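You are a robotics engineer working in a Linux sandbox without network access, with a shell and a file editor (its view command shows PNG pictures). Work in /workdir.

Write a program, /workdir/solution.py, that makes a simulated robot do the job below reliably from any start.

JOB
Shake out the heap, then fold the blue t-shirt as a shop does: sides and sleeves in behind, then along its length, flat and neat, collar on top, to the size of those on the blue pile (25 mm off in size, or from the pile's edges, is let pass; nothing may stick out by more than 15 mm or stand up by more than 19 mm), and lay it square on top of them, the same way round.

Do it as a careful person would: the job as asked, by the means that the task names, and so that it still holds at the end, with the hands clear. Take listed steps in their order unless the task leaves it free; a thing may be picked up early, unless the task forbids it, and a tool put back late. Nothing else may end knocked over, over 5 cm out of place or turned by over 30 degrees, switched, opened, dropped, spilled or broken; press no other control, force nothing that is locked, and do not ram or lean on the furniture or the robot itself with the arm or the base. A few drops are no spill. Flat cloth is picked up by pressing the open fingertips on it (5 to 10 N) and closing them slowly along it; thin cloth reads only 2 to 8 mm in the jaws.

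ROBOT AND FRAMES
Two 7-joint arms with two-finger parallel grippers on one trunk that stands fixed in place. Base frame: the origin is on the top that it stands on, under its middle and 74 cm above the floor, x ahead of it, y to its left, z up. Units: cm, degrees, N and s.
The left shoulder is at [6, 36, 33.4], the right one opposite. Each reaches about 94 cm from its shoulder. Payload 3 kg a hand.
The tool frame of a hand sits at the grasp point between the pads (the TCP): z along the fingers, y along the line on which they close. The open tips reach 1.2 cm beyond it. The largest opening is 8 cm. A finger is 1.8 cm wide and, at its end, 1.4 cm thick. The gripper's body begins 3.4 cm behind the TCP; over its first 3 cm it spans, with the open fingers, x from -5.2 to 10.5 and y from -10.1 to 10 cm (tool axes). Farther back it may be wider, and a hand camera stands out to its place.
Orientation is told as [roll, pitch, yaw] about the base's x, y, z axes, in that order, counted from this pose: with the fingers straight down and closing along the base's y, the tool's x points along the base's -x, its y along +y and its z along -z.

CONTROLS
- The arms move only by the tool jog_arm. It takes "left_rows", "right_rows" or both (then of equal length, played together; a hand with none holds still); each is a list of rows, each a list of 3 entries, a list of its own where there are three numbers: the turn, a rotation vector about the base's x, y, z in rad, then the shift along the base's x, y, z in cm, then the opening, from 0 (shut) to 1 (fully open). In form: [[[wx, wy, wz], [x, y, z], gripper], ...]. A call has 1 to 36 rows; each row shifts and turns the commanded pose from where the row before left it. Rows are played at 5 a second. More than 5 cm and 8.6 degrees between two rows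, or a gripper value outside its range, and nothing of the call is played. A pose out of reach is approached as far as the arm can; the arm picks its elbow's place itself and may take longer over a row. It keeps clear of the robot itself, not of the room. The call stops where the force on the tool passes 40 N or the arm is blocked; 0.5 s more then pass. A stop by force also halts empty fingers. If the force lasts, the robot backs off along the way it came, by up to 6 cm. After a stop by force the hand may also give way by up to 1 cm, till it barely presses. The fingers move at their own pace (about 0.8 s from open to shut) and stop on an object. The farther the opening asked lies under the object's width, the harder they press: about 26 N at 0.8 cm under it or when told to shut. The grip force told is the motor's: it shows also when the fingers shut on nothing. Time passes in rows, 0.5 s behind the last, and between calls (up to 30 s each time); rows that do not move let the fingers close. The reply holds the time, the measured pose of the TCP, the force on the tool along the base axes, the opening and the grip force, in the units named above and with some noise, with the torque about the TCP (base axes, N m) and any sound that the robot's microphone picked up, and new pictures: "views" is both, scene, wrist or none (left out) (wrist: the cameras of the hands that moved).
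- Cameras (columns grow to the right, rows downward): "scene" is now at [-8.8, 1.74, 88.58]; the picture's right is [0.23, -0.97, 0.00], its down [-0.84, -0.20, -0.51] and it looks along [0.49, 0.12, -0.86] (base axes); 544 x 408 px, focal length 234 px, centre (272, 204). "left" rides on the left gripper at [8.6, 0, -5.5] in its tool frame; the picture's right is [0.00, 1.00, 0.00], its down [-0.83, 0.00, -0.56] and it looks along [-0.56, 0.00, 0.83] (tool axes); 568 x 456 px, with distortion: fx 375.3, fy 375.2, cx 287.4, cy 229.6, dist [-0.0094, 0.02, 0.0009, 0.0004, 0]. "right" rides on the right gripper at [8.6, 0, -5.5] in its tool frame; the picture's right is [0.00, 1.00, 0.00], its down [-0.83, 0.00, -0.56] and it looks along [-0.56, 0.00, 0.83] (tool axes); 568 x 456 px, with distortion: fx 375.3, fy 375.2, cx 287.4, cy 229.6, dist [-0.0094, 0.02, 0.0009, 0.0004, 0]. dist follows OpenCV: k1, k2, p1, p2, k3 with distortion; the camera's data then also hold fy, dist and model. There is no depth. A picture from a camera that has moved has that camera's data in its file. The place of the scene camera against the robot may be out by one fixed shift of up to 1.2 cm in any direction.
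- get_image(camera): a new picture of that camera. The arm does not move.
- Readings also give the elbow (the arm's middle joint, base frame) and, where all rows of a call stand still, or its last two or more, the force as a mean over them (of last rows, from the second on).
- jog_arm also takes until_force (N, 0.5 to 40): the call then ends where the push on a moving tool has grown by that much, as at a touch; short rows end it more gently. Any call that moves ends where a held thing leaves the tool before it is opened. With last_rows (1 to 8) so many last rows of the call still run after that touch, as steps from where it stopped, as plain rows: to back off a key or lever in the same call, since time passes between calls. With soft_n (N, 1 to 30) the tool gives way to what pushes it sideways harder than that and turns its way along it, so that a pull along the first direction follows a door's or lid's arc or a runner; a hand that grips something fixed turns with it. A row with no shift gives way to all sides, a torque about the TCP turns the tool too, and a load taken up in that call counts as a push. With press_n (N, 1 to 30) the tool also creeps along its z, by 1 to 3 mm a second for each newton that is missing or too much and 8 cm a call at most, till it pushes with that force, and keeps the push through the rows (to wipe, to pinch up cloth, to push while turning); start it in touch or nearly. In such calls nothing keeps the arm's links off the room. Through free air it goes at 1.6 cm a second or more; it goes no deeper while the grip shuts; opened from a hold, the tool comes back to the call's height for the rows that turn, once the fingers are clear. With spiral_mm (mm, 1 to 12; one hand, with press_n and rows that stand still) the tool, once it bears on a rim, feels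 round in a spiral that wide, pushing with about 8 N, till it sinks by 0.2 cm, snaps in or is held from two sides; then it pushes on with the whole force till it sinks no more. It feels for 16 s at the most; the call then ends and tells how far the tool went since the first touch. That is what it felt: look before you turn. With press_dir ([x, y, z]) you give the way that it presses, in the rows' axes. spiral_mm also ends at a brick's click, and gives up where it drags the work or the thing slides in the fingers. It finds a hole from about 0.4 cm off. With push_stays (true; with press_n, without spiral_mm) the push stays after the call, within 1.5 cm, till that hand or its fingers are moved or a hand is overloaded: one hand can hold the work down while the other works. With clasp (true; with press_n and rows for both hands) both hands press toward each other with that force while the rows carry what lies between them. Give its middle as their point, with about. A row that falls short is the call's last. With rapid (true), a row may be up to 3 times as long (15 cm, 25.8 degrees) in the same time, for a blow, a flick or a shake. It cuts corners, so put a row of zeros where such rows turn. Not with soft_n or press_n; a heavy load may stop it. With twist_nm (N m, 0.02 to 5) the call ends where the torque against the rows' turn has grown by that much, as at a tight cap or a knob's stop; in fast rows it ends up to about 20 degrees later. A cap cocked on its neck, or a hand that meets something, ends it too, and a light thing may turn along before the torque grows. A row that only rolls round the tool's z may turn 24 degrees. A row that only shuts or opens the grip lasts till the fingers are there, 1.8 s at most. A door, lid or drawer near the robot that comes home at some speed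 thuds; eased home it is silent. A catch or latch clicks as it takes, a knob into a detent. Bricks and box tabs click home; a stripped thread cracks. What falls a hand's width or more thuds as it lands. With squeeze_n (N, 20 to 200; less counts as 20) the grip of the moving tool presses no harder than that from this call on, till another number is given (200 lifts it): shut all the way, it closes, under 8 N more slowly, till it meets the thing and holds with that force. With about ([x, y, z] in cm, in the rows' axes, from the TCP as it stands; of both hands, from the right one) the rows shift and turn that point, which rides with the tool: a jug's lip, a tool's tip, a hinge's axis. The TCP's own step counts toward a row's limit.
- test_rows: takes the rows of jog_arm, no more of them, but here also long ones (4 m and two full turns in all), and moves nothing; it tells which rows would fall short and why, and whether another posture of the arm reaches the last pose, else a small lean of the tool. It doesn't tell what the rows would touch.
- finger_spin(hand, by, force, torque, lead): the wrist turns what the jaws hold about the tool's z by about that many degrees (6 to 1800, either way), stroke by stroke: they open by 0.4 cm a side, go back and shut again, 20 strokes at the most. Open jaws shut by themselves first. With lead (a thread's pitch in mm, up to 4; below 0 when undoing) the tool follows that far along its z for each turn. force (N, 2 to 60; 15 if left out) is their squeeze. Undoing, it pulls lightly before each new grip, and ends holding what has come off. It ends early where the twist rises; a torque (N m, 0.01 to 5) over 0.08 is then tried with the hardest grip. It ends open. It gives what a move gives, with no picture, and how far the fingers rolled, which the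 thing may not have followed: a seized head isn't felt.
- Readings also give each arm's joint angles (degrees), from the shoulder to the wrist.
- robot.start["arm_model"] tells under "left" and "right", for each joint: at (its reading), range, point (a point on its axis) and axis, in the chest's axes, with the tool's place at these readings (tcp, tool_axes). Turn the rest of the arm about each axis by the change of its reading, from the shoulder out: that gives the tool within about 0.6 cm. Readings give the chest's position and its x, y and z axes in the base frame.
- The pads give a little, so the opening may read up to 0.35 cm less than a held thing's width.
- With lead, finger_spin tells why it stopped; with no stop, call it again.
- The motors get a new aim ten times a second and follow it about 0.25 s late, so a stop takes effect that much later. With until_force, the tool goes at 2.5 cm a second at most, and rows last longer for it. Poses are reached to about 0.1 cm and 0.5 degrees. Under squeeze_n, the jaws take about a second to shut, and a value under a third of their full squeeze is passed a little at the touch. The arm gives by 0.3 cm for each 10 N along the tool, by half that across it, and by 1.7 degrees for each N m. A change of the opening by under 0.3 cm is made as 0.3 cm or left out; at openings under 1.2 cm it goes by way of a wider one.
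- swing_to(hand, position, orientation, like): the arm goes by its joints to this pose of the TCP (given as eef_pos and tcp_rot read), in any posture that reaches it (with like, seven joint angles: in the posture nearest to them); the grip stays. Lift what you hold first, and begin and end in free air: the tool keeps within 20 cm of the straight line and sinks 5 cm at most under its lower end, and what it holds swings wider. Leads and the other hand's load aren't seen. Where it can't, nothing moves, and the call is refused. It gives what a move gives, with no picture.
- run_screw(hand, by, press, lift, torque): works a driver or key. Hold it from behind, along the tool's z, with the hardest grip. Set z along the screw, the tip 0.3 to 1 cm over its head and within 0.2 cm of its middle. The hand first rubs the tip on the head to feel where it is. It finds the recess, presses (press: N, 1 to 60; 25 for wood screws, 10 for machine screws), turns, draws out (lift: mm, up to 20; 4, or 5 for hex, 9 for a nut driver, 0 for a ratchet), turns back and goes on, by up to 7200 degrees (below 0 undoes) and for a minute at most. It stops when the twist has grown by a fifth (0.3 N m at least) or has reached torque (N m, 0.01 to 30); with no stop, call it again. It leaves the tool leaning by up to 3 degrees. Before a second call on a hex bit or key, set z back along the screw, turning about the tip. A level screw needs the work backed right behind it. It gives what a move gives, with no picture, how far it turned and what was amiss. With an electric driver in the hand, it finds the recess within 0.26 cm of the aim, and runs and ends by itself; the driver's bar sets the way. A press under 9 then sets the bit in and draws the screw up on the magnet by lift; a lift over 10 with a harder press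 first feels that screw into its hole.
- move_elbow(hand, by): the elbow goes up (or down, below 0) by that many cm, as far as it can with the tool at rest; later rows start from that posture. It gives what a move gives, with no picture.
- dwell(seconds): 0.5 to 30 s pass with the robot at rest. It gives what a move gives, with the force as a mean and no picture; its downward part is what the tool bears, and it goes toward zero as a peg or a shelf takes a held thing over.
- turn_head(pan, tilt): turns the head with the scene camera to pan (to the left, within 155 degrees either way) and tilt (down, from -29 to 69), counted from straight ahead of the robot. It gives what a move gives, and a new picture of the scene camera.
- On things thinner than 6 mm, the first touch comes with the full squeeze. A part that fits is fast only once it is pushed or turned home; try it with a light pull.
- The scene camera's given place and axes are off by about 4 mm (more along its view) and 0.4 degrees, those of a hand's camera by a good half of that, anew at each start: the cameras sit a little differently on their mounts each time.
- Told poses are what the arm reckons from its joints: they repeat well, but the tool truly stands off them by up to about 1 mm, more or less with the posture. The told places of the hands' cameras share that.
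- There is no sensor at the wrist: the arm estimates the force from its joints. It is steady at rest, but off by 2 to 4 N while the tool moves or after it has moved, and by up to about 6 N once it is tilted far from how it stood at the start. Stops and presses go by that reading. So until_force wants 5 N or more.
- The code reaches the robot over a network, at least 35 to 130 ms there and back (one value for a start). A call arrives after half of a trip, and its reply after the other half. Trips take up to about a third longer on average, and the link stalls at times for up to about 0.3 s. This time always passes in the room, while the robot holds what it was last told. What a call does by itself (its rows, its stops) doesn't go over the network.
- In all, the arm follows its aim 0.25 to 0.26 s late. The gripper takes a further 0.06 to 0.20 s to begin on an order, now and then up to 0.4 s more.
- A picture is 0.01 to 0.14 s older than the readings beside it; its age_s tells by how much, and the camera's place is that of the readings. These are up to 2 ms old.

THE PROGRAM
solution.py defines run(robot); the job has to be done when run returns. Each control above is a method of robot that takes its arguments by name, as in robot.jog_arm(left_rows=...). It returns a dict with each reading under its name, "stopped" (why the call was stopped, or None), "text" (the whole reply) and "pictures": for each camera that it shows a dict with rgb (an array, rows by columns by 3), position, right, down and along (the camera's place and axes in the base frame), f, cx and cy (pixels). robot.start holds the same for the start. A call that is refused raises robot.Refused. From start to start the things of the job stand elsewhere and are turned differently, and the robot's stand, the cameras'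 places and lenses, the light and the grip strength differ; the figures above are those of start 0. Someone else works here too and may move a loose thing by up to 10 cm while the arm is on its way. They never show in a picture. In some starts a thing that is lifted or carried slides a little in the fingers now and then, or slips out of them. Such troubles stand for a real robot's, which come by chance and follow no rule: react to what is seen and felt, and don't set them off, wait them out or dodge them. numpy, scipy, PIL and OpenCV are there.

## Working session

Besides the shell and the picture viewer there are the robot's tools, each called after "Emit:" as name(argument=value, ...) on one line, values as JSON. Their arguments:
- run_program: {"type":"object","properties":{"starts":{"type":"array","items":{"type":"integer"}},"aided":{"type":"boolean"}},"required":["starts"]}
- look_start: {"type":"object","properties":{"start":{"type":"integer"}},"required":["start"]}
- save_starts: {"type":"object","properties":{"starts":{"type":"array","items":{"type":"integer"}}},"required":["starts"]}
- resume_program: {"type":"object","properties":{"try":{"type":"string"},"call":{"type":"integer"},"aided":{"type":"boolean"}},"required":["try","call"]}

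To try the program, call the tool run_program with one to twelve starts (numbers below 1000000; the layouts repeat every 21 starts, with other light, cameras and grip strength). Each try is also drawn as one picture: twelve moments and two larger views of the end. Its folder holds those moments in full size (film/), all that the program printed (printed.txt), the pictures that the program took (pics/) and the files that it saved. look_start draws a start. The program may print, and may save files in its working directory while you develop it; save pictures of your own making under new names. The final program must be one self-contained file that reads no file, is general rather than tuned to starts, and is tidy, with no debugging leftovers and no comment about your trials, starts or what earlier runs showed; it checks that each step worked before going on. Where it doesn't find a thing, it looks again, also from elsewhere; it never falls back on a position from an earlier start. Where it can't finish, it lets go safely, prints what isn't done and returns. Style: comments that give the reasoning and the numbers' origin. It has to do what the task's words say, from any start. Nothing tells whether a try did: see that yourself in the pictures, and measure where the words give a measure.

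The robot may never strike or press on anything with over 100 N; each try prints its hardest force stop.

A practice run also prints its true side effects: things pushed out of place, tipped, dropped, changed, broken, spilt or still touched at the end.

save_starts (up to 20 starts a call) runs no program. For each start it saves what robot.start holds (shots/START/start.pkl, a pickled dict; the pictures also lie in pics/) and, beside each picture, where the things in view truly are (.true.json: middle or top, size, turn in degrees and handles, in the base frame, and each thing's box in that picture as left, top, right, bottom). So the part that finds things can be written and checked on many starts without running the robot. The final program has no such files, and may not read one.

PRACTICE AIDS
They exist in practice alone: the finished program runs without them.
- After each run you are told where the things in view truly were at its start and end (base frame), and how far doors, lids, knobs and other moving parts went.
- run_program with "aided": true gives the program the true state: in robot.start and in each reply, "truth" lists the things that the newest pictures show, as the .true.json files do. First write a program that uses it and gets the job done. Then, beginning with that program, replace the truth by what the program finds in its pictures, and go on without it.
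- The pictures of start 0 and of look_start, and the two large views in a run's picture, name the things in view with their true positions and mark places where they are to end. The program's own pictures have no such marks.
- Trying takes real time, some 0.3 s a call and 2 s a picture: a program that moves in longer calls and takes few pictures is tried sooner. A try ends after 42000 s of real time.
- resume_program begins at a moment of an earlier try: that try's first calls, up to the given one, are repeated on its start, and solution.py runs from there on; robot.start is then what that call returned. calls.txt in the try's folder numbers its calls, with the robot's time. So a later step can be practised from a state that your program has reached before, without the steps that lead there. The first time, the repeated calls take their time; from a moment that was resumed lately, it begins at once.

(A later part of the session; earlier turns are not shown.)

```bash
cd /workdir && cat pile.py exp8.py
```

```text
PILE_TOP=4.7
class Rect:
    def __init__(s,c,a,length=35.2,width=27.5):
        s.c,s.a,s.length,s.width=np.array(c,float),a,length,width; s.u,s.v=unit(a),unit(a+90)
    def at(s,along,across): return s.c+s.u*along+s.v*across
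    def __repr__(s): return 'Rect(%.1f %.1f a=%.1f %.1fx%.1f)'%(*s.c,s.a,s.length,s.width)
def rect_of(P):
    a=(cv2.minAreaRect(P.astype(np.float32))[2]+45)%90-45
    U,V=P@unit(a),P@unit(a+90)
    return Rect(unit(a)*(U.min()+U.max())/2+unit(a+90)*(V.min()+V.max())/2,a,np.ptp(U),np.ptp(V))
def things(b):
    say('    ',[(t['name'][:5],t['centre'],t['yaw']) for t in b.st.get('truth') or [] if 'own_corners' not in t])
def look_pile(b,near,z=PILE_TOP):
    b.move(left=([near[0]+9,near[1],45],rpy(0,34,0),1),views='wrist',**FAST)
    c=b.st['pictures']['left']
    found=[r for r,P in ((rect_of(P),P) for P in blobs(topmask(c,z))) if len(P)*RES**2>0.8*r.length*r.width and 22<r.width<r.length<42]
    if not found: raise Failed('no pile')
    r=min(found,key=lambda r:np.linalg.norm(r.c-near)); say('pile',r); things(b)
    return r
def push(b,now,goal):
    side=1 if (goal.c-now.c)@now.v<0 else -1
    turn=goal.a-now.a; mid=Rect(now.c,now.a+turn/2)
    across=(goal.c-now.c)@mid.v; along=np.clip((goal.c-now.c)@mid.u,-0.45*abs(across),0.45*abs(across))
    turn=np.clip(turn,-2.5*abs(across),2.5*abs(across))
    spot=np.clip(1+(132*np.radians(turn)+side*14*along)/across,-9,11)
    lean=20 if side>0 else 38
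    def hand(t,gap,z):
        m=Rect(now.c,now.a+turn*t/2); r=Rect(m.at(along*t,across*t),now.a+turn*t)
        return ([*r.at(spot,side*((15.2 if side>0 else 15.8)+gap)),z],tool(-92+r.a,*(-side*lean*r.v)),1)
    say('push side %d along %.1f across %.1f turn %.1f spot %.1f'%(side,along,across,turn,spot))
    b.move(left=hand(0,2.5,16),ease=False,**FAST)
    b.move(left=hand(0,2.5,1.7),ease=False,step=3)
    b.move(left=[hand(0,0,1.7)]+[hand(t,0,1.7) for t in (0.25,0.5,0.75,1)],step=1.5,ease=False,views='scene')
    b.move(left=[hand(1,3,2.0),(hand(1,5,16)[0]+np.array([10,0,0]),tool(-90,-15),1)],ease=False)
def bring(b,now,goal,tol,z=PILE_TOP):
    for _ in range(3):
        if abs((goal.c-now.c)@now.v)<tol: break
        push(b,now,goal); now=look_pile(b,goal.c,z)
    return now
def corner(P,tip,r=6):
    d=tip-P[np.linalg.norm(P-tip,axis=1)<r].mean(0); return d/np.linalg.norm(d)
def held(b):
    T=truth(b)
    if T is not None: say('  held',{h:(int(np.argmin(np.linalg.norm(T[:4]-b.pos(h),axis=1))),float(np.linalg.norm(T[:4]-b.pos(h),axis=1).min().round(1))) for h in SG},'t',b.st['time'])
def holding(b,h): return b.grip[h]==0 and b.st[h+'_opening']>0.12
def overview(b):
    b.move(left=[([48,20,30],up('left',-10),1),([43,0,51],tool(-3,-28,-7),1)],right=[([50,-33,22],up('right',-10),1),([50,-38,26],up('right',-10),1)],views='both',**FAST); truth(b)
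    return b.st['pictures']['left']
def first(b):
    b.move(left=([48,12,42],rpy(0,34,0),1),right=([47,-33,36],tool(45),1),views='wrist',**FAST)
    P=shirt_pts(b,b.st['pictures']['left'],1.0); c=P.mean(0)
    tip=P[np.argmax(np.linalg.norm(P-c,axis=1))]; d=corner(P,tip,7)
    yaw=near_yaw(heading(d)+90,45); g=tip-2.2*d
    say('first',tip,round(yaw))
    b.move(left=([47,38,40],tool(-90),1),right=([40,-12,28],tool(yaw),1),**FAST)
    b.move(right=([*g,20],tool(yaw),1),**FAST)
    pinch(b,{'right':([*g,1.45],tool(yaw))})
def tail(b,h='right'):
    s=SG[h]; o=OTHER[h]; p=b.pos(h); mid=0 if h=='right' else -10
    b.move(**{h:[([max(p[0],36),p[1]*0.7,max(p[2],35)],None,0),([46,mid-s*10,80],tool(-s*90,10,-s*65),0)],o:[(None,None,1),([47,-s*33,36],tool(s*90),1)]},**FAST)
    shake(b,[h],n=2,views='scene'); truth(b); holds(b,[h])
    b.move(**{h:[([46,mid+s*38,40],tool(-s*90,-10,-s*10),0)],o:[([46,mid-s*18,30],tool(s*90,0,-s*10),1)]},views='both'); truth(b)
    P=shirt_pts(b,b.st['pictures'][o]); P=P[P[:,0]<56]
    tip=P[np.argmax(-s*P[:,1])]; d=corner(P,tip,7); yaw=near_yaw(heading(d),s*90)
    say('tail',tip,round(yaw))
    pinch(b,{o:([*(tip-2.2*d),1.3],tool(yaw))}); held(b)
def stretch(b,limit,force=5):
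    w=b.pos('left')[1]-b.pos('right')[1]
    b.move(**both(lambda h:(b.pos(h)+[0,SG[h]*(limit-w)/2,0],None,0)),until_force=force,step=0.5,ease=False)
    holds(b); return b.pos('left')[1]-b.pos('right')[1]
def profile(b):
    c=b.st['pictures']['scene']; L,R=b.pos('left'),b.pos('right')
    u=np.linspace(0,1,101); d=np.arange(0,80,0.5)
    P=L+(R-L)*u[None,:,None]-d[:,None,None]*np.array([0,0,1.])
    m=blue(c['rgb']); M=sample(c,filled(m),P)&(P[...,2]>-3)
    l,n=ndi.label(M)
    if not n: raise Failed('nothing hangs')
    M=l==1+np.argmax(ndi.sum(M,l,range(1,n+1)))
    depth=np.array([d[M[:,k]].max() if M[:,k].any() else 0 for k in range(101)])
    inner=ndi.binary_erosion(M,iterations=4)
    return depth,np.mean(~sample(c,m,P)[inner])
def hang(b):
    at=lambda h,w,lead=0:[47,-3+SG[h]*w/2,60+(lead if h=='right' else 0)]
    w=np.linalg.norm(b.pos('left')-b.pos('right'))
    b.move(**both(lambda h:(at(h,w),up(h,-12,20),0)),rapid=True,step=7,turn=14)
    span=stretch(b,80); lead=b.lead if span<60 else 0
    w=np.sqrt(span**2-lead**2)-(1.5 if lead else 3)
    b.move(**both(lambda h:(at(h,w,lead),None,0)))
    shake(b,SG,n=2,a=11,views='scene'); held(b); holds(b)
    depth,printed=profile(b); D=lambda a,z:np.median(depth[a:z])
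    if span>60:
        if D(20,30)>36 and D(70,80)>36: kind='sleeves'
        elif min(D(18,26),D(74,82))<28: kind='diagonal' if D(18,26)<D(74,82) else 'sleeve left'
        else: kind='other'
    elif span>46 and depth.max()>56:
        if depth.argmax()>60 and 33<D(12,30)<52: kind='side'
        elif depth.argmax()<55: kind='sleeve left'
        else: kind='other'
    else: kind='other'
    say('hang',kind,'span %.1f print %.3f'%(span,printed),depth[5::10].astype(int),depth.max(),depth.argmax())
    return kind,printed>0.008,depth
def regrasp(b,h,toward,depth,y_look):
    y=both(lambda k:b.pos(k)[1]-SG[k]); s=SG[h]; x=25 if h=='right' else 29
    b.move(**both(lambda k:[([x,y[k],depth+4],up(k,-42,10),0),([x+3,y[k],depth-3],up(k,-42,10),0),([50,y[k],depth+x-49],up(k,-15,10),0)]),views='scene'); truth(b); holds(b)
    b.move(**{h:[(None,None,1),(b.pos(h)+[0,0,8],None,1),([36,y_look,32],tool(-s*80,-20,s*14),1)]},views='both',**FAST); T=truth(b)
    P=shirt_pts(b,b.st['pictures'][h]); tip=P[np.argmax(P@toward)]
    d=corner(P,tip); yaw=(heading(d)+s*45+45)%90-45-s*45
    say('regrasp',h,tip,round(yaw))
    pinch(b,{h:([*(tip-2.2*d),1.3],tool(yaw))}); held(b)
def spread(b):
    last='left'
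    for _ in range(b.rounds):
        try:
            hands=[h for h in SG if holding(b,h)]
            if not hands: first(b); continue
            if len(hands)==1: tail(b,hands[0]); last=OTHER[hands[0]]; continue
            kind,printed,depth=hang(b)
            if kind=='side' and printed: return
            if kind=='side': regrasp(b,'left',[-1,1],np.median(depth[10:30]),18); last='left'
            elif kind=='sleeves': regrasp(b,'left',[-1,1 if printed else -1],np.median(depth[30:70]),18 if printed else -12); last='left'
            elif kind=='other': b.move(**{OTHER[last]:(None,None,1)})
            else: regrasp(b,'right',[-1,0.6 if kind=='diagonal' else -0.3],depth.max(),0 if kind=='diagonal' else -8); last='right'
        except Failed as e: say('again:',e)
    raise Failed('not spread')
def lay_face_up(b):
    y=both(lambda h:b.pos(h)[1]); L={'left':0,'right':b.lead}
    b.move(**both(lambda h:[([25,y[h],57+L[h]],up(h,-40,10),0),([25,y[h],32+L[h]],up(h,-42,5),0),([25+L[h]*0.5,y[h],25+L[h]*0.5],up(h,-42,5),0),([40+L[h],y[h],10],up(h,-30),0),([48+L[h],y[h],3],up(h,-25),0)]),views='scene'); truth(b); holds(b)
    tip=b.pos('right')[0]
    b.move(**both(lambda h:[(None,None,0.5),(b.pos(h)+[2,0,3],None,0.5),(b.pos(h)+[3,0,12],None,0.5)]))
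    return tip
def fold_line(b,tip,flap=10.0):
    P=shirt_pts(b,overview(b),0.3)
    far=P[:,0]>38; hem_y=np.max(P[far][:,1])
    ys=hem_y-np.arange(5,18,1.0); seam=np.median([P[np.abs(P[:,1]-v)<0.3][:,0].max() for v in ys])
    x={'left':seam-flap,'right':tip-22.2}
    ends=both(lambda h:np.array([x[h],SG[h]*np.max(SG[h]*P[np.abs(P[:,0]-x[h])<0.8][:,1])]))
    say('seam %.1f'%seam,'line',ends['right'],ends['left'])
    return ends
def let_go(b,out):
    P=both(b.pos)
    b.move(**both(lambda h:[(None,None,0.35),(P[h]+np.r_[out[h]*2.5,0.3],None,0.35),(P[h]+np.r_[out[h]*5,1.5],None,0.35),(P[h]+np.r_[out[h]*5,12],None,0.35)]),ease=False)
def tuck(b,ends,width=27):
    across=b.kind in (0,3); op=(0.7,0.7,0.6,0.58)[b.kind]; inset=(1.6,2.0,0.9,1.6)[b.kind]
    R=lambda h,tx=0:up(h,tx) if across else tool(0,tx)
    pts=both(lambda h:ends[h]-[0,SG[h]*inset])
    b.move(**both(lambda h:([*pts[h],22],R(h),op)),**FAST)
    pinch(b,both(lambda h:([*pts[h],1.2],R(h))),open_=op,views='wrist',scoop=both(lambda h:np.array([0,-SG[h]*2.4])) if b.kind==2 else None)
    truth(b); say('line pinch',b.kind,b.st['left_opening'],b.st['right_opening'])
    w=np.linalg.norm(b.pos('left')-b.pos('right')); y=both(lambda h:-7+SG[h]*w/2)
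    xb=53-width; g=op*4-1.2 if across else -0.8
    b.move(**both(lambda h:[([42,y[h],25],R(h,-10),0),([xb+23,y[h],53],R(h,-5),0)]))
    down=lambda h:[([xb+9,y[h],38-g],R(h,-25),0),([xb-2,y[h],width-g],R(h,-40),0)]
    back=lambda h:[([xb+4,y[h],width-6-g],R(h,-40),0),([xb+width-6-g,y[h],6],R(h,-30),0),([xb+width-g,y[h],2.4],R(h,-30),0)]
    y=both(lambda h:-7+SG[h]*(30 if across else 32))
    b.prepare(**both(lambda h:[([xb+23,y[h],53],None,0)]+down(h)+back(h)))
    w=stretch(b,64)-0.7; y=both(lambda h:-7+SG[h]*w/2)
    b.move(**both(lambda h:([xb+23,y[h],51],None,0)),views='scene'); truth(b); holds(b)
    say('line span %.1f'%w,b.st['left_wrist_force'],b.st['right_wrist_force'])
    b.move(**both(down),views='scene'); truth(b)
    b.move(**both(back),views='both'); truth(b); holds(b)
    let_go(b,both(lambda h:np.array([1.,0]) if across else np.array([0.,SG[h]])))
def strip(b):
    P=shirt_pts(b,overview(b),0.6); y0,y1=P[:,1].min(),P[:,1].max()
    X=lambda v:(float(P[np.abs(P[:,1]-v)<0.5][:,0].min()),float(P[np.abs(P[:,1]-v)<0.5][:,0].max()))
    say('strip y %.1f %.1f'%(y0,y1),'x',[X(v) for v in np.linspace(y0+5,y1-4,7)],'top',top_z(b))
    yf=y0+34.3
    return yf,X(yf)
def top_z(b): return [t['top_z'] for t in b.st.get('truth') or [] if 'own_corners' in t]
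def halve(b,yf,xs):
    X={'left':xs[0]+1.6,'right':xs[1]-1.6}; w=X['right']-X['left']; xc=(X['right']+X['left'])/2
    Y={'left':0,'right':180}; OUT={'left':5,'right':20}
    def at(h,c,z,a,lean=0,w=w,more=0):
        d=unit(a); t=SG[h]*(OUT[h]+(more if h=='right' else 0))*d-lean*unit(a+90)
        return ([*(np.array(c)-SG[h]*w/2*d),z],tool(Y[h]+a,*t),0)
    b.move(left=([X['left']+6,yf+8,26],tool(0,-5),b.op),right=([X['right'],yf-22,24],tool(140,-10),b.op),**FAST)
    b.move(right=([X['right'],yf-4,18],tool(180,-OUT['right']),b.op),**FAST)
    pinch(b,both(lambda h:at(h,(xc,yf),1.4,0)[:2]),open_=b.op,views='wrist')
    truth(b); say('middle pinch',b.op,b.st['left_opening'],b.st['right_opening'],'w %.1f'%w)
    w2=w+b.pull
    b.move(**both(lambda h:[at(h,(xc,yf),12,0),at(h,(43,yf),38,0,0,w2)]),views='scene'); truth(b); holds(b)
    b.move(**both(lambda h:[at(h,(43,yf+a/6),39+a/30,-a,a/4,w2) for a in (22,45,68,90)]),views='scene'); truth(b)
    return lambda h,c,z,a,lean,more=0:at(h,c,z,a,lean,w2,more)
def lay_packet(b,at,r):
    g=b.op*4-1.2; hang=34.3-g; end=r.length/2-g; a0=end-hang-1.5; a=r.a-90; Z=PILE_TOP
    b.move(**both(lambda h:at(h,r.at(-2,0),Z+hang+5,a,25)),views='scene'); truth(b)
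    b.move(**both(lambda h:[at(h,r.at(a0+1,0),Z+hang+3,a,40),at(h,r.at(a0+1,0),Z+hang,a,40)]),views='scene'); truth(b)
    b.move(**both(lambda h:[at(h,r.at(a0+5,0),Z+hang-3.5,a,40),at(h,r.at(end-7,0),Z+8,a,30 if h=='left' else 15,6),at(h,r.at(end,0),Z+3,a,30 if h=='left' else 10,8)]),views='both'); truth(b); holds(b)
    P=both(b.pos); u=np.r_[r.u,0]; R=b.rot('right')
    b.move(**both(lambda h:[(None,None,0.35),(P[h]+u*2.5+[0,0,0.3],b.rot(h),0.35),(P[h]+u*5+[0,0,1.5],b.rot(h),0.35),(P[h]+u*5+[0,-3,12],b.rot(h),0.35)]))
    b.move(right=([50,-15,30],up('right'),1),**FAST)
def run(robot):
    b=Bot(robot); b.pile=None
    v=STARTS.get(int(round(b.pos('left')[0]*100)),0)
    b.kind=v%4; b.lead=16 if v//4==1 else 10; b.op=(0.7,0.85)[v//2%2]; b.pull=(0.5,1.5)[v%2]; b.rounds=8
    say('variant',b.kind,b.lead,b.op,b.pull)
    try:
        b.call('turn_head',pan=0,tilt=55)
        home=b.pile=look_pile(b,(35,55))
        spread(b)
        tuck(b,fold_line(b,lay_face_up(b)))
        s=strip(b)
        b.pile=bring(b,home,Rect((38,42),min(home.a/2,0)),2.0)
        lay_packet(b,halve(b,*s),b.pile)
        now=look_pile(b,b.pile.c,6.5); say('top',top_z(b)); truth(b)
    except Failed as e: say('FAILED',e)
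```

Emit:
run_program(starts=[0,1,2,3,4,5,6,7,8,9,10,11], aided=true)

```text
start 0: the program ran to its end; ended at 170 s after 72 calls; force stops 1, the hardest at 50 N; side effects: shirt board was pushed out of place; picture: runs/014_start0/film.png
truly, at the start (base frame, cm): blue t-shirt middle [43.8, 10.8, 4.4], its own corners (two of the hem, then the upper outer ends) [[42.9, 20.2, 0.4], [45.6, 9.8, 0.2], [31.2, 18.9, 1.2], [49.7, 17.7, 0.1]], the middle of its top edge [40.6, -0.1, 0.5], 12% lying open
truly, at the end (base frame, cm): blue t-shirt middle [35.1, 42.4, 7.0], its own corners (two of the hem, then the upper outer ends) [[25.7, 34.1, 5.2], [28.9, 56.4, 4.2], [28.2, 47.7, 8.3], [26.6, 36.9, 8.0]], the middle of its top edge [22.1, 44.0, 5.9], 27% lying open; folded blue t-shirt middle [37.9, 42.2, 3.7], turned 91.0 degrees; folded blue t-shirt middle [37.4, 41.9, 1.7], turned 88.0 degrees
variant 0 10 0.7 0.5
pile Rect(35.1 59.6 a=0.7 35.0x27.5)
     [('folde', [35.1, 60.3, 3.7], 92.0), ('folde', [34.5, 59.8, 1.7], 89.0)]
first [29.25 17.  ] 58
tail [46.25  2.5 ] -80
  held {'left': (0, 1.7), 'right': (2, 2.1)} t 27.5
again: no room for the arm
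  held {'left': (0, 1.7), 'right': (2, 2.0)} t 45.8
hang diagonal span 78.2 print 0.000 [ 1  6 14 41 41 40 39 37 31 29] 41.0 34
regrasp right [17.   10.25] 57
  held {'left': (0, 1.6), 'right': (3, 1.8)} t 63.1
  held {'left': (0, 1.6), 'right': (3, 1.9)} t 72.3
hang side span 47.9 print 0.056 [41 37 39 42 45 48 50 52 61 60] 63.5 89
seam 49.8 line [ 35.81 -34.75] [39.75 16.75]
line pinch 0 0.32 0.43
line span 63.3 [-0.4, 1.3, 1.2] [-0.7, 2.7, -2.4]
strip y -42.0 25.2 x [(30.0, 51.5), (29.5, 50.5), (28.25, 49.75), (27.75, 49.75), (28.0, 50.0), (29.25, 52.75), (29.25, 50.25)] top [4.7]
push side 1 along 2.8 across -17.7 turn -0.7 spot -1.1
pile Rect(37.9 41.6 a=0.0 35.2x27.2)
     [('folde', [37.9, 42.2, 3.7], 91.0), ('folde', [37.4, 41.9, 1.7], 88.0)]
middle pinch 0.7 0.43 0.61 w 18.8
pile Rect(38.2 42.2 a=1.6 34.0x32.3)
     [('folde', [37.9, 42.2, 3.7], 91.0), ('folde', [37.4, 41.9, 1.7], 88.0)]
top [12.5]

start 1: the program ran to its end; ended at 149 s after 65 calls; force stops 1, the hardest at 52 N; side effects: shirt board was pushed out of place; picture: runs/014_start1/film.png
truly, at the start (base frame, cm): blue t-shirt middle [39.2, 9.2, 4.4], its own corners (two of the hem, then the upper outer ends) [[40.1, -0.2, 0.4], [37.4, 10.2, 0.2], [51.8, 1.1, 1.2], [33.3, 2.3, 0.1]], the middle of its top edge [42.4, 20.1, 0.5], 12% lying open
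truly, at the end (base frame, cm): blue t-shirt middle [42.8, -5.9, 0.8], its own corners (two of the hem, then the upper outer ends) [[50.4, 29.0, 0.2], [22.4, 24.8, 0.2], [47.1, -19.6, 0.6], [41.1, -21.7, 1.6]], the middle of its top edge [45.9, -34.5, 0.2], 55% lying open; folded blue t-shirt middle [37.7, 42.3, 3.7], turned 91.0 degrees; folded blue t-shirt middle [37.1, 42.0, 1.7], turned 88.0 degrees
variant 1 10 0.7 1.5
pile Rect(34.9 62.0 a=4.4 35.0x27.5)
     [('folde', [34.9, 62.1, 3.7], 95.0), ('folde', [34.5, 61.2, 1.7], 93.0)]
first [53.25  2.75] 61
tail [39.75 -5.5 ] -93
  held {'left': (3, 0.2), 'right': (2, 1.9)} t 28.4
  held {'left': (3, 0.3), 'right': (2, 1.9)} t 38.9
hang sleeves span 63.2 print 0.040 [ 6 26 55 54 53 52 51 50 49 50] 55.5 24
regrasp left [32.75 11.5 ] -70
  held {'left': (0, 1.5), 'right': (2, 1.9)} t 52.2
again: no room for the arm
  held {'left': (0, 1.6), 'right': (2, 1.9)} t 69.7
hang diagonal span 79.0 print 0.000 [ 2  8 16 40 43 42 41 37 31 22] 43.5 40
regrasp right [19.5  9. ] 59
  held {'left': (0, 1.6), 'right': (3, 1.9)} t 84.0
  held {'left': (0, 1.6), 'right': (3, 1.9)} t 94.5
hang side span 53.3 print 0.047 [ 1 12 42 45 46 47 49 50 70 56] 70.5 85
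seam 55.2 line [ 35.76 -35.5 ] [45.25 16.25]
line pinch 1 0.59 0.44
line span 54.3 [0.7, -1.1, -0.9] [-0.8, 3.4, 0.2]
strip y -37.2 29.2 x [(31.5, 57.5), (29.0, 58.5), (27.25, 57.5), (26.25, 56.5), (25.25, 55.75), (23.75, 55.0), (22.75, 56.75)] top [4.5]
push side 1 along 2.3 across -20.1 turn -4.4 spot -0.1
FAILED no pile

start 2: the program ran to its end; ended at 120 s after 55 calls; force stops 0; side effects: open day tee is still touched; picture: runs/014_start2/film.png
truly, at the start (base frame, cm): blue t-shirt middle [43.8, 10.8, 4.4], its own corners (two of the hem, then the upper outer ends) [[42.9, 20.2, 0.4], [45.6, 9.8, 0.2], [31.2, 18.9, 1.2], [49.7, 17.7, 0.1]], the middle of its top edge [40.6, -0.1, 0.5], 12% lying open
truly, at the end (base frame, cm): blue t-shirt middle [41.0, -8.2, 1.2], its own corners (two of the hem, then the upper outer ends) [[49.8, 34.9, 3.6], [28.3, 5.1, 0.1], [52.3, -38.7, 1.8], [20.1, -8.0, 0.2]], the middle of its top edge [46.5, -33.0, 3.9], 38% lying open; folded blue t-shirt middle [34.0, 56.5, 1.7], turned 91.0 degrees; folded blue t-shirt middle [34.3, 57.1, 3.7], turned 93.0 degrees
variant 2 10 0.85 0.5
pile Rect(34.4 57.2 a=2.9 35.1x27.5)
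     [('folde', [34.3, 57.1, 3.7], 93.0), ('folde', [34.0, 56.5, 1.7], 91.0)]
first [29.   17.25] 62
tail [49.    3.25] -86
  held {'left': (0, 1.6), 'right': (2, 2.0)} t 27.9
  held {'left': (0, 1.6), 'right': (2, 2.0)} t 41.8
hang diagonal span 76.9 print 0.000 [ 1  7 15 36 43 42 41 39 34 31] 43.0 37
regrasp right [17.5  9.5] 54
  held {'left': (0, 1.6), 'right': (3, 2.2)} t 58.6
again: empty hand
tail [ 48.  -20.5] 91
  held {'left': (0, 1.5), 'right': (2, 1.6)} t 87.0
again: no room for the arm
again: no room for the arm
  held {'left': (0, 1.6), 'right': (2, 1.5)} t 102.5
hang diagonal span 78.7 print 0.000 [ 0  7 14 21 26 26 26 22 17 11] 28.5 57
regrasp right [25.    8.25] 69
  held {'left': (0, 1.3), 'right': (1, 3.0)} t 119.7
FAILED not spread

start 3: the program ran to its end; ended at 159 s after 63 calls; force stops 1, the hardest at 48 N; side effects: shirt board was pushed out of place; picture: runs/014_start3/film.png
truly, at the start (base frame, cm): blue t-shirt middle [43.8, 10.8, 4.4], its own corners (two of the hem, then the upper outer ends) [[42.9, 20.2, 0.4], [45.6, 9.8, 0.2], [31.2, 18.9, 1.2], [49.7, 17.7, 0.1]], the middle of its top edge [40.6, -0.1, 0.5], 12% lying open
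truly, at the end (base frame, cm): blue t-shirt middle [38.5, 40.8, 5.8], its own corners (two of the hem, then the upper outer ends) [[22.4, 29.0, 5.2], [22.8, 51.4, 6.0], [29.3, 42.5, 6.6], [26.8, 39.8, 6.0]], the middle of its top edge [23.1, 38.4, 4.9], 29% lying open; folded blue t-shirt middle [38.2, 42.3, 3.7], turned 91.0 degrees; folded blue t-shirt middle [37.6, 41.9, 1.7], turned 89.0 degrees
variant 3 10 0.85 1.5
pile Rect(35.1 51.9 a=1.7 35.3x27.6)
     [('folde', [35.3, 51.8, 3.7], 92.0), ('folde', [34.7, 51.3, 1.7], 89.0)]
first [29.25 17.25] 59
tail [48.75  2.  ] -87
  held {'left': (0, 1.6), 'right': (2, 2.1)} t 28.0
  held {'left': (0, 1.7), 'right': (2, 2.1)} t 37.6
hang diagonal span 67.1 print 0.000 [ 5 15 23 49 49 49 49 47 45 36] 49.5 51
regrasp right [20.   8.5] 62
  held {'left': (0, 1.7), 'right': (3, 1.7)} t 50.9
  held {'left': (0, 1.7), 'right': (3, 1.7)} t 63.5
hang side span 55.0 print 0.043 [40 41 43 46 47 49 52 67 64 54] 68.0 77
seam 52.0 line [ 35.81 -35.  ] [42.   23.25]
line pinch 3 0.52 0.85
line span 63.2 [0.0, -2.6, -2.5] [1.7, 0.8, -0.2]
strip y -42.0 26.2 x [(28.25, 53.5), (28.0, 53.25), (27.75, 52.5), (28.0, 52.5), (28.0, 52.5), (28.0, 52.5), (28.25, 52.5)] top [3.4]
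push side 1 along 2.8 across -9.9 turn -1.7 spot -2.5
pile Rect(38.0 42.0 a=1.2 35.3x27.6)
     [('folde', [38.2, 42.3, 3.7], 91.0), ('folde', [37.6, 41.9, 1.7], 89.0)]
middle pinch 0.85 0.63 0.67 w 21.3
pile Rect(38.1 41.2 a=2.7 34.8x32.2)
     [('folde', [38.2, 42.3, 3.7], 91.0), ('folde', [37.6, 41.9, 1.7], 89.0)]
top [9.2]

start 4: the program ran to its end; ended at 176 s after 66 calls; force stops 1, the hardest at 53 N; side effects: shirt board was pushed out of place; picture: runs/014_start4/film.png
truly, at the start (base frame, cm): blue t-shirt middle [43.8, 10.8, 4.4], its own corners (two of the hem, then the upper outer ends) [[42.9, 20.2, 0.4], [45.6, 9.8, 0.2], [31.2, 18.9, 1.2], [49.7, 17.7, 0.1]], the middle of its top edge [40.6, -0.1, 0.5], 12% lying open
truly, at the end (base frame, cm): blue t-shirt middle [35.2, 42.6, 6.3], its own corners (two of the hem, then the upper outer ends) [[22.5, 28.4, 4.2], [24.3, 57.3, 2.5], [29.8, 52.1, 6.5], [26.1, 36.2, 7.9]], the middle of its top edge [19.3, 43.7, 6.5], 32% lying open; folded blue t-shirt middle [37.5, 42.2, 3.7], turned 87.0 degrees; folded blue t-shirt middle [37.0, 42.2, 1.7], turned 85.0 degrees
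variant 0 16 0.7 0.5
pile Rect(33.4 56.4 a=-5.6 34.8x27.2)
     [('folde', [33.0, 56.6, 3.7], 84.0), ('folde', [32.5, 56.8, 1.7], 82.0)]
first [29.5  17.25] 59
tail [47.75  3.  ] -86
  held {'left': (0, 2.2), 'right': (2, 2.1)} t 32.4
  held {'left': (0, 2.2), 'right': (2, 2.1)} t 47.4
hang diagonal span 73.6 print 0.000 [ 2  9 18 43 43 42 41 39 33 30] 43.5 34
regrasp right [17.   10.25] 53
  held {'left': (0, 2.3), 'right': (3, 2.3)} t 64.1
  held {'left': (0, 2.2), 'right': (3, 2.2)} t 79.7
hang side span 53.2 print 0.037 [15 37 41 43 44 44 45 49 63 53] 64.5 87
seam 52.2 line [ 41.9  -34.75] [42.25 20.5 ]
line pinch 0 0.38 0.36
line span 63.2 [-0.4, -0.8, -0.5] [-0.5, -0.7, 1.1]
strip y -43.0 25.0 x [(31.25, 52.25), (26.5, 52.25), (26.0, 51.5), (26.0, 51.5), (26.25, 51.25), (27.5, 51.5), (29.25, 51.75)] top [4.6]
push side 1 along 5.7 across -14.0 turn 2.8 spot -5.1
pile Rect(37.8 42.0 a=-2.7 34.7x27.2)
     [('folde', [37.5, 42.2, 3.7], 87.0), ('folde', [37.0, 42.2, 1.7], 85.0)]
middle pinch 0.7 0.44 0.4 w 22.3
pile Rect(37.0 43.0 a=0.0 36.0x34.0)
     [('folde', [37.5, 42.2, 3.7], 87.0), ('folde', [37.0, 42.2, 1.7], 85.0)]
top [10.6]

start 5: the program ran to its end; ended at 167 s after 68 calls; force stops 0; side effects: shirt board was pushed out of place; picture: runs/014_start5/film.png
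truly, at the start (base frame, cm): blue t-shirt middle [43.8, 10.8, 4.4], its own corners (two of the hem, then the upper outer ends) [[42.9, 20.2, 0.4], [45.6, 9.8, 0.2], [31.2, 18.9, 1.2], [49.7, 17.7, 0.1]], the middle of its top edge [40.6, -0.1, 0.5], 12% lying open
truly, at the end (base frame, cm): blue t-shirt middle [37.8, 43.2, 5.5], its own corners (two of the hem, then the upper outer ends) [[22.3, 27.8, 2.2], [25.2, 59.7, 0.2], [27.0, 51.3, 6.4], [27.5, 35.0, 6.5]], the middle of its top edge [20.5, 44.4, 4.9], 34% lying open; folded blue t-shirt middle [37.3, 42.3, 3.7], turned 88.0 degrees; folded blue t-shirt middle [36.8, 42.2, 1.7], turned 86.0 degrees
variant 1 16 0.7 1.5
pile Rect(33.5 59.0 a=-4.8 35.2x27.6)
     [('folde', [32.9, 58.9, 3.7], 86.0), ('folde', [32.4, 59.1, 1.7], 83.0)]
first [29.75 17.75] 55
tail [47.75  2.  ] -82
  held {'left': (0, 2.7), 'right': (2, 1.2)} t 26.5
  held {'left': (0, 2.7), 'right': (2, 1.2)} t 41.1
hang diagonal span 76.5 print 0.000 [ 1  8 16 43 42 40 39 37 31 30] 43.0 33
regrasp right [16.75 10.25] 58
  held {'left': (0, 2.6), 'right': (3, 1.3)} t 57.9
  held {'left': (0, 2.6), 'right': (3, 1.8)} t 76.6
hang side span 56.0 print 0.042 [ 2 40 41 42 45 48 51 56 59 60] 62.5 79
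seam 56.0 line [ 41.88 -35.  ] [46.   21.25]
line pinch 1 0.4 0.4
line span 56.5 [-1.8, -1.3, 0.3] [0.2, 0.3, -0.4]
strip y -43.0 24.0 x [(29.0, 56.0), (28.0, 55.75), (27.25, 55.25), (26.75, 55.0), (26.5, 55.25), (25.75, 55.0), (24.25, 56.0)] top [3.1]
push side 1 along 5.6 across -16.7 turn 2.4 spot -4.0
pile Rect(37.7 42.4 a=-1.6 35.3x27.6)
     [('folde', [37.3, 42.3, 3.7], 88.0), ('folde', [36.8, 42.2, 1.7], 86.0)]
middle pinch 0.7 0.59 0.34 w 25.0
pile Rect(37.5 43.3 a=-1.3 35.4x34.9)
     [('folde', [37.3, 42.3, 3.7], 88.0), ('folde', [36.8, 42.2, 1.7], 86.0)]
top [8.6]

start 6: the program ran to its end; ended at 86 s after 41 calls; force stops 0; side effects: open day tee is still touched; picture: runs/014_start6/film.png
truly, at the start (base frame, cm): blue t-shirt middle [39.2, 9.2, 4.4], its own corners (two of the hem, then the upper outer ends) [[40.1, -0.2, 0.4], [37.4, 10.2, 0.2], [51.8, 1.1, 1.2], [33.3, 2.3, 0.1]], the middle of its top edge [42.4, 20.1, 0.5], 12% lying open
truly, at the end (base frame, cm): blue t-shirt middle [47.8, -11.9, 42.2], its own corners (two of the hem, then the upper outer ends) [[37.3, -9.0, 32.5], [38.9, -11.6, 8.7], [52.6, -9.5, 12.7], [47.0, -12.1, 76.4]], the middle of its top edge [51.5, -16.1, 41.1], 8% lying open
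variant 2 16 0.85 0.5
pile Rect(33.4 59.5 a=7.0 35.4x27.8)
     [('folde', [33.2, 59.8, 3.7], 98.0), ('folde', [32.9, 58.6, 1.7], 95.0)]
first [53.75  2.75] 66
tail [49.5 -6. ] -105
  held {'left': (0, 2.5), 'right': (2, 2.3)} t 29.8
again: no room for the arm
again: stopped in row 1 (right hand): the arm was blocked (hand on something outside); the commanded pose is now the measured one
again: no room for the arm
  held {'left': (0, 2.4), 'right': (2, 2.2)} t 51.4
hang sleeve left span 78.5 print 0.000 [ 2  7 15 29 20 12 10  8  5  4] 29.5 34
regrasp right [25.    4.75] 42
  held {'left': (0, 2.4), 'right': (3, 5.3)} t 66.2
  held {'left': (0, 2.5), 'right': (3, 3.8)} t 80.8
hang other span 43.6 print 0.015 [ 5 27 48 48 49 50 49 49 51 58] 61.5 100
again: no room for the arm
FAILED not spread

start 7: the program ran to its end; ended at 80 s after 32 calls; force stops 0; side effects: open day tee is still touched; picture: runs/014_start7/film.png
truly, at the start (base frame, cm): blue t-shirt middle [43.8, 10.8, 4.4], its own corners (two of the hem, then the upper outer ends) [[42.9, 20.2, 0.4], [45.6, 9.8, 0.2], [31.2, 18.9, 1.2], [49.7, 17.7, 0.1]], the middle of its top edge [40.6, -0.1, 0.5], 12% lying open
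truly, at the end (base frame, cm): blue t-shirt middle [47.1, -12.6, 42.8], its own corners (two of the hem, then the upper outer ends) [[46.8, 22.3, 58.9], [49.2, 17.6, 22.0], [51.1, -23.8, 7.8], [46.7, -28.9, 74.2]], the middle of its top edge [43.2, -31.1, 39.5], 10% lying open
variant 3 16 0.85 1.5
pile Rect(33.9 57.3 a=3.2 35.6x27.9)
     [('folde', [33.6, 57.3, 3.7], 94.0), ('folde', [33.2, 56.6, 1.7], 91.0)]
first [29.25 17.  ] 61
tail [47.25  1.25] -80
  held {'left': (0, 1.5), 'right': (2, 2.1)} t 31.0
  held {'left': (0, 1.5), 'right': (2, 2.0)} t 47.3
hang diagonal span 77.3 print 0.000 [ 2  8 16 42 42 40 39 38 31 23] 42.5 34
regrasp right [17.25 10.5 ] 52
  held {'left': (0, 1.4), 'right': (3, 2.1)} t 61.6
  held {'left': (0, 1.4), 'right': (3, 2.0)} t 78.2
hang side span 52.9 print 0.034 [ 2 38 39 42 44 46 49 52 66 53] 67.5 87
FAILED no room for the arm

start 8: the program ran to its end; ended at 162 s after 66 calls; force stops 1, the hardest at 58 N; side effects: shirt board was pushed out of place; picture: runs/014_start8/film.png
truly, at the start (base frame, cm): blue t-shirt middle [43.8, 10.8, 4.4], its own corners (two of the hem, then the upper outer ends) [[42.9, 20.2, 0.4], [45.6, 9.8, 0.2], [31.2, 18.9, 1.2], [49.7, 17.7, 0.1]], the middle of its top edge [40.6, -0.1, 0.5], 12% lying open
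truly, at the end (base frame, cm): blue t-shirt middle [36.1, 45.4, 6.4], its own corners (two of the hem, then the upper outer ends) [[25.6, 40.5, 5.5], [23.9, 57.5, 2.9], [27.8, 49.9, 7.5], [27.1, 43.8, 7.1]], the middle of its top edge [21.7, 46.0, 5.3], 29% lying open; folded blue t-shirt middle [37.1, 42.3, 3.7], turned 90.0 degrees; folded blue t-shirt middle [36.6, 42.1, 1.7], turned 88.0 degrees
variant 0 10 0.7 0.5
pile Rect(32.3 59.7 a=14.0 35.0x27.6)
     [('folde', [31.9, 59.4, 3.7], 105.0), ('folde', [31.8, 58.7, 1.7], 102.0)]
first [29.5  17.75] 58
tail [46.25  1.75] -79
  held {'left': (0, 2.2), 'right': (2, 1.5)} t 30.2
  held {'left': (0, 2.2), 'right': (2, 1.5)} t 41.9
hang diagonal span 70.2 print 0.000 [ 3 11 20 47 47 47 47 45 43 33] 47.5 38
regrasp right [17.75  8.  ] 62
  held {'left': (0, 2.3), 'right': (3, 1.4)} t 55.3
  held {'left': (0, 2.3), 'right': (3, 1.4)} t 66.7
hang side span 54.5 print 0.042 [35 41 46 48 48 49 51 61 63 58] 64.0 81
seam 53.8 line [ 35.78 -36.75] [43.75 22.75]
line pinch 0 0.25 0.36
line span 63.4 [2.2, -1.3, 3.0] [0.9, 0.7, -0.9]
strip y -41.5 26.0 x [(28.25, 52.0), (27.0, 52.75), (26.75, 52.0), (26.5, 52.0), (27.75, 51.75), (28.75, 53.0), (30.25, 52.0)] top [4.7]
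push side 1 along 3.5 across -18.3 turn -14.0 spot 0.1
pile Rect(37.5 42.4 a=0.0 35.0x27.2)
     [('folde', [37.1, 42.3, 3.7], 90.0), ('folde', [36.6, 42.1, 1.7], 88.0)]
middle pinch 0.7 0.34 0.42 w 22.3
pile Rect(36.3 44.5 a=0.6 36.6x30.3)
     [('folde', [37.1, 42.3, 3.7], 90.0), ('folde', [36.6, 42.1, 1.7], 88.0)]
top [10.0]

start 9: the program ran to its end; ended at 166 s after 69 calls; force stops 1, the hardest at 50 N; side effects: shirt board was pushed out of place; picture: runs/014_start9/film.png
truly, at the start (base frame, cm): blue t-shirt middle [39.2, 9.2, 4.4], its own corners (two of the hem, then the upper outer ends) [[40.1, -0.2, 0.4], [37.4, 10.2, 0.2], [51.8, 1.1, 1.2], [33.3, 2.3, 0.1]], the middle of its top edge [42.4, 20.1, 0.5], 12% lying open
truly, at the end (base frame, cm): blue t-shirt middle [41.7, -8.9, 0.7], its own corners (two of the hem, then the upper outer ends) [[42.0, 25.8, 0.2], [27.4, 26.7, 0.2], [38.3, -23.9, 0.1], [37.3, -27.8, 0.1]], the middle of its top edge [46.3, -39.0, 0.2], 58% lying open; folded blue t-shirt middle [37.3, 42.2, 3.7], turned 91.0 degrees; folded blue t-shirt middle [36.8, 42.0, 1.7], turned 88.0 degrees
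variant 1 10 0.7 1.5
pile Rect(32.4 61.6 a=8.9 35.3x27.7)
     [('folde', [32.0, 61.4, 3.7], 100.0)]
first [53.25  2.5 ] 55
tail [40.5 -1. ] -80
  held {'left': (3, 1.1), 'right': (2, 1.8)} t 31.4
  held {'left': (3, 1.1), 'right': (2, 1.7)} t 42.7
hang sleeves span 68.3 print 0.053 [ 4  8 49 49 49 50 49 49 48  5] 51.0 28
regrasp left [30.75 13.5 ] -67
  held {'left': (0, 1.8), 'right': (2, 1.7)} t 57.4
again: no room for the arm
again: stopped in row 1 (right hand): the arm was blocked; the commanded pose is now the measured one
again: no room for the arm
  held {'left': (0, 1.7), 'right': (2, 1.7)} t 77.5
hang diagonal span 78.5 print 0.000 [ 1  8 16 38 42 41 39 36 30 20] 43.0 36
regrasp right [19.5  8. ] 58
  held {'left': (0, 1.7), 'right': (3, 1.4)} t 96.3
  held {'left': (0, 1.6), 'right': (3, 1.3)} t 106.9
hang side span 53.2 print 0.057 [ 1  9 41 43 44 45 46 47 68 49] 68.5 84
seam 50.8 line [ 35.82 -35.75] [40.75 16.5 ]
line pinch 1 0.42 0.42
line span 55.4 [-0.4, -3.3, -0.5] [0.3, 1.0, 1.5]
strip y -40.2 27.2 x [(27.0, 57.5), (24.75, 56.5), (24.5, 56.0), (23.5, 55.75), (23.75, 55.75), (24.5, 55.25), (25.75, 55.75)] top [3.9]
push side 1 along 4.0 across -20.0 turn -8.9 spot -0.8
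FAILED no pile

start 10: the program ran to its end; ended at 100 s after 42 calls; force stops 1, the hardest at 51 N; side effects: open day tee is still touched; picture: runs/014_start10/film.png
truly, at the start (base frame, cm): blue t-shirt middle [43.8, 10.8, 4.4], its own corners (two of the hem, then the upper outer ends) [[42.9, 20.2, 0.4], [45.6, 9.8, 0.2], [31.2, 18.9, 1.2], [49.7, 17.7, 0.1]], the middle of its top edge [40.6, -0.1, 0.5], 12% lying open
truly, at the end (base frame, cm): blue t-shirt middle [35.0, -9.1, 1.2], its own corners (two of the hem, then the upper outer ends) [[56.7, 20.5, 0.4], [36.2, 17.1, 0.2], [23.5, -17.9, 0.1], [58.9, -33.3, 0.6]], the middle of its top edge [23.1, -27.6, 2.3], 56% lying open; folded blue t-shirt middle [34.7, 48.0, 1.7], turned 87.0 degrees; shirt board middle [35.4, 48.0, 0.4], turned 88.0 degrees; folded blue t-shirt middle [35.2, 48.2, 3.7], turned 89.0 degrees
variant 2 10 0.85 0.5
pile Rect(35.1 48.8 a=0.0 35.2x27.5)
     [('folde', [35.2, 48.2, 3.7], 89.0), ('folde', [34.7, 48.0, 1.7], 87.0)]
first [29.  17.5] 59
tail [46.    5.75] -76
  held {'left': (0, 1.3), 'right': (2, 2.1)} t 32.0
again: no room for the arm
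  held {'left': (0, 1.3), 'right': (2, 2.1)} t 50.0
hang diagonal span 78.8 print 0.000 [ 3  9 18 44 43 41 40 38 31 23] 44.0 34
regrasp right [15.75 10.  ] 63
  held {'left': (0, 1.3), 'right': (3, 1.9)} t 68.0
  held {'left': (0, 1.3), 'right': (3, 1.9)} t 79.3
hang side span 58.4 print 0.039 [32 38 43 44 45 44 58 64 51 51] 64.5 75
seam 56.0 line [ 35.72 -34.5 ] [46.  21.5]
FAILED empty hand

start 11: the program ran to its end; ended at 134 s after 52 calls; force stops 1, the hardest at 54 N; side effects: shirt board was pushed out of place; picture: runs/014_start11/film.png
truly, at the start (base frame, cm): blue t-shirt middle [43.8, 10.8, 4.4], its own corners (two of the hem, then the upper outer ends) [[42.9, 20.2, 0.4], [45.6, 9.8, 0.2], [31.2, 18.9, 1.2], [49.7, 17.7, 0.1]], the middle of its top edge [40.6, -0.1, 0.5], 12% lying open
truly, at the end (base frame, cm): blue t-shirt middle [40.6, -11.4, 0.8], its own corners (two of the hem, then the upper outer ends) [[41.0, 25.7, 0.2], [36.3, 22.2, 0.2], [44.5, -31.4, 0.1], [34.6, -28.0, 0.5]], the middle of its top edge [44.5, -36.4, 0.5], 47% lying open; folded blue t-shirt middle [37.2, 42.3, 3.7], turned 84.0 degrees; folded blue t-shirt middle [36.7, 42.5, 1.7], turned 82.0 degrees
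variant 3 10 0.85 1.5
pile Rect(32.4 62.4 a=-12.5 35.5x27.8)
     [('folde', [32.3, 62.8, 3.7], 78.0)]
first [29.   17.25] 59
tail [50.5  4. ] -94
  held {'left': (0, 1.8), 'right': (2, 2.1)} t 36.1
  held {'left': (0, 1.9), 'right': (2, 2.1)} t 51.2
hang diagonal span 75.6 print 0.000 [ 1  9 18 44 44 43 42 40 35 33] 44.0 33
regrasp right [17. 10.] 58
  held {'left': (0, 1.8), 'right': (3, 2.3)} t 65.7
  held {'left': (0, 1.9), 'right': (3, 2.6)} t 77.0
hang side span 57.1 print 0.039 [ 0 39 40 42 43 44 47 67 51 52] 67.0 74
seam 53.2 line [ 35.84 -33.25] [43.25 23.  ]
line pinch 3 0.41 0.41
line span 63.1 [-0.1, -2.4, 0.0] [0.0, 1.7, -0.5]
strip y -42.5 26.5 x [(27.5, 53.5), (27.25, 54.0), (27.25, 53.75), (28.0, 53.5), (28.5, 53.0), (29.0, 52.5), (29.0, 52.5)] top [4.6]
push side 1 along 8.7 across -19.2 turn 6.2 spot -6.0
FAILED no pile
```

```bash
cd /workdir && ls runs/014_start3 runs/014_start3/pics runs/014_start3/film && cat ov.py montage.py lg util.py
```

```text
runs/014_start3:
calls.txt
film
film.png
log.txt
pics
printed.txt
solution.py

runs/014_start3/film:
00_0s.png
01_13s.png
02_28s.png
03_43s.png
04_58s.png
05_74s.png
06_91s.png
07_98s.png
08_114s.png
09_134s.png
10_144s.png
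11_159s.png

runs/014_start3/pics:
000_left.json
000_left.png
000_right.json
000_right.png
000_scene.json
000_scene.png
001_scene.json
001_scene.png
002_left.json
002_left.png
003_left.json
003_left.png
003_right.json
003_right.png
012_scene.json
012_scene.png
013_left.json
013_left.png
013_right.json
013_right.png
013_scene.json
013_scene.png
022_scene.json
022_scene.png
024_scene.json
024_scene.png
025_right.json
025_right.png
025_scene.json
025_scene.png
034_scene.json
034_scene.png
035_scene.json
035_scene.png
037_left.json
037_left.png
037_right.json
037_right.png
037_scene.json
037_scene.png
040_left.json
040_left.png
040_right.json
040_right.png
042_left.json
042_left.png
042_right.json
042_right.png
047_scene.json
047_scene.png
048_scene.json
048_scene.png
049_left.json
049_left.png
049_right.json
049_right.png
049_scene.json
049_scene.png
051_left.json
051_left.png
051_right.json
051_right.png
051_scene.json
051_scene.png
056_scene.json
056_scene.png
058_left.json
058_left.png
064_left.json
064_left.png
064_right.json
064_right.png
065_left.json
065_left.png
065_right.json
065_right.png
067_scene.json
067_scene.png
068_scene.json
068_scene.png
069_scene.json
069_scene.png
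071_scene.json
071_scene.png
072_left.json
072_left.png
072_right.json
072_right.png
072_scene.json
072_scene.png
076_left.json
076_left.png
import sys
from util import *; from picks import *; from montage import montage
def overviews(r):
    out=[]
    for f in pics(r,'left'):
        c=load(f)
        if c['position'][2]>56 and abs(c['position'][1])<12 and c['along'][2]<-0.9: out.append(c)
    return out
def mark(im,T,xr,yr,res):
    for k,p in enumerate(T): cv2.putText(im,str(k),(int((yr[1]-p[1])/res)-4,int((xr[1]-p[0])/res)+4),0,0.45,(0,255,0),1)
def truths(r):
    C=calls(r); return [t for n,l,t in C if t is not None and re.search(r'L \[4[23]\.\d+, [12]\.\d+, 5[01]\.',l)]
if __name__=='__main__':
    run=sys.argv[1]; ims=[]; lab=[]
    for s in sys.argv[2:]:
        r='%s_start%s'%(run,s); O=overviews(r); TT=truths(r)
        for k in range(3):
            if k<len(O):
                xr,yr=(12,62),(-46,30); im=top(O[k],xr,yr,res=0.14,z=0.3)
                if k<len(TT): mark(im,TT[k],xr,yr,0.14)
                im=np.clip(im*1.25,0,255).astype(np.uint8)
            else: im=np.zeros((357,543,3),np.uint8)
            ims.append(im); lab.append('%s'%s)
    montage(ims,'/tmp/m.png',3,543,lab)
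import sys,cv2,numpy as np
def montage(files,out,cols=4,w=400,labels=None):
    ims=[]
    for i,f in enumerate(files):
        im=cv2.imread(f) if isinstance(f,str) else f
        if im is None: im=np.zeros((408,544,3),np.uint8)
        im=cv2.resize(im,(w,int(round(im.shape[0]*w/im.shape[1]))),interpolation=cv2.INTER_AREA if im.shape[1]>w else cv2.INTER_CUBIC)
        t=labels[i] if labels else (f.replace('runs/','').replace('pics/','').replace('.png','') if isinstance(f,str) else '')
        cv2.putText(im,t,(3,13),0,0.45,(0,0,0),3); cv2.putText(im,t,(3,13),0,0.45,(0,255,255),1); ims.append(im)
    H=max(i.shape[0] for i in ims); ims=[np.pad(i,((0,H-i.shape[0]),(0,0),(0,0))) for i in ims]
    while len(ims)%cols: ims.append(ims[0]*0)
    cv2.imwrite(out,np.vstack([np.hstack(ims[i:i+cols]) for i in range(0,len(ims),cols)]))
if __name__=='__main__': montage(sys.argv[3:],'/tmp/m.png',int(sys.argv[1]),int(sys.argv[2]))
#!/bin/bash
grep -v "   q " runs/$1/log.txt | sed -E 's/ E \[[^]]*\]//g; s/, /,/g' | cut -c1-${2:-200}
import numpy as np, cv2, json, pickle
def project(c,P):
    P=np.asarray(P,float)-np.asarray(c['position'])
    z=P@np.asarray(c['along']); z=np.where(z<1e-3,1e-3,z)
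    x=P@np.asarray(c['right'])/z; y=P@np.asarray(c['down'])/z
    if 'dist' in c:
        k1,k2,p1,p2,k3=c['dist']; r2=np.minimum(x*x+y*y,2.0); g=1+k1*r2+k2*r2**2+k3*r2**3
        x,y=x*g+2*p1*x*y+p2*(r2+2*x*x),y*g+p1*(r2+2*y*y)+2*p2*x*y
    return np.stack([c['cx']+c['f']*x,c['cy']+c.get('fy',c['f'])*y],-1)
def top(c,xr=(-40,70),yr=(-70,110),res=0.2,z=0,grid=True):
    xs=np.arange(xr[1],xr[0],-res); ys=np.arange(yr[1],yr[0],-res)
    X,Y=np.meshgrid(xs,ys,indexing='ij')
    uv=project(c,np.stack([X,Y,X*0+z],-1)).astype(np.float32)
    im=cv2.remap(np.ascontiguousarray(c['rgb'][...,::-1]),uv[...,0],uv[...,1],cv2.INTER_CUBIC)
    if grid:
        ov=im.copy()
        for x in range(-100,150,10):
            r=int(round((xr[1]-x)/res)); cv2.line(ov,(0,r),(im.shape[1],r),(0,255,255),1); cv2.putText(im,str(x),(2,r-2),0,0.4,(0,0,255),1);cv2.putText(ov,str(x),(2,r-2),0,0.4,(0,0,255),1)
        for y in range(-150,150,10):
            r=int(round((yr[1]-y)/res)); cv2.line(ov,(r,0),(r,im.shape[0]),(0,255,255),1); cv2.putText(im,str(y),(r+2,12),0,0.4,(0,0,255),1);cv2.putText(ov,str(y),(r+2,12),0,0.4,(0,0,255),1)
        im=cv2.addWeighted(im,0.75,ov,0.25,0)
    return im
def load(p):
    c=json.load(open(p[:-4]+'.json')); c['rgb']=cv2.imread(p)[...,::-1].copy(); return c
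```

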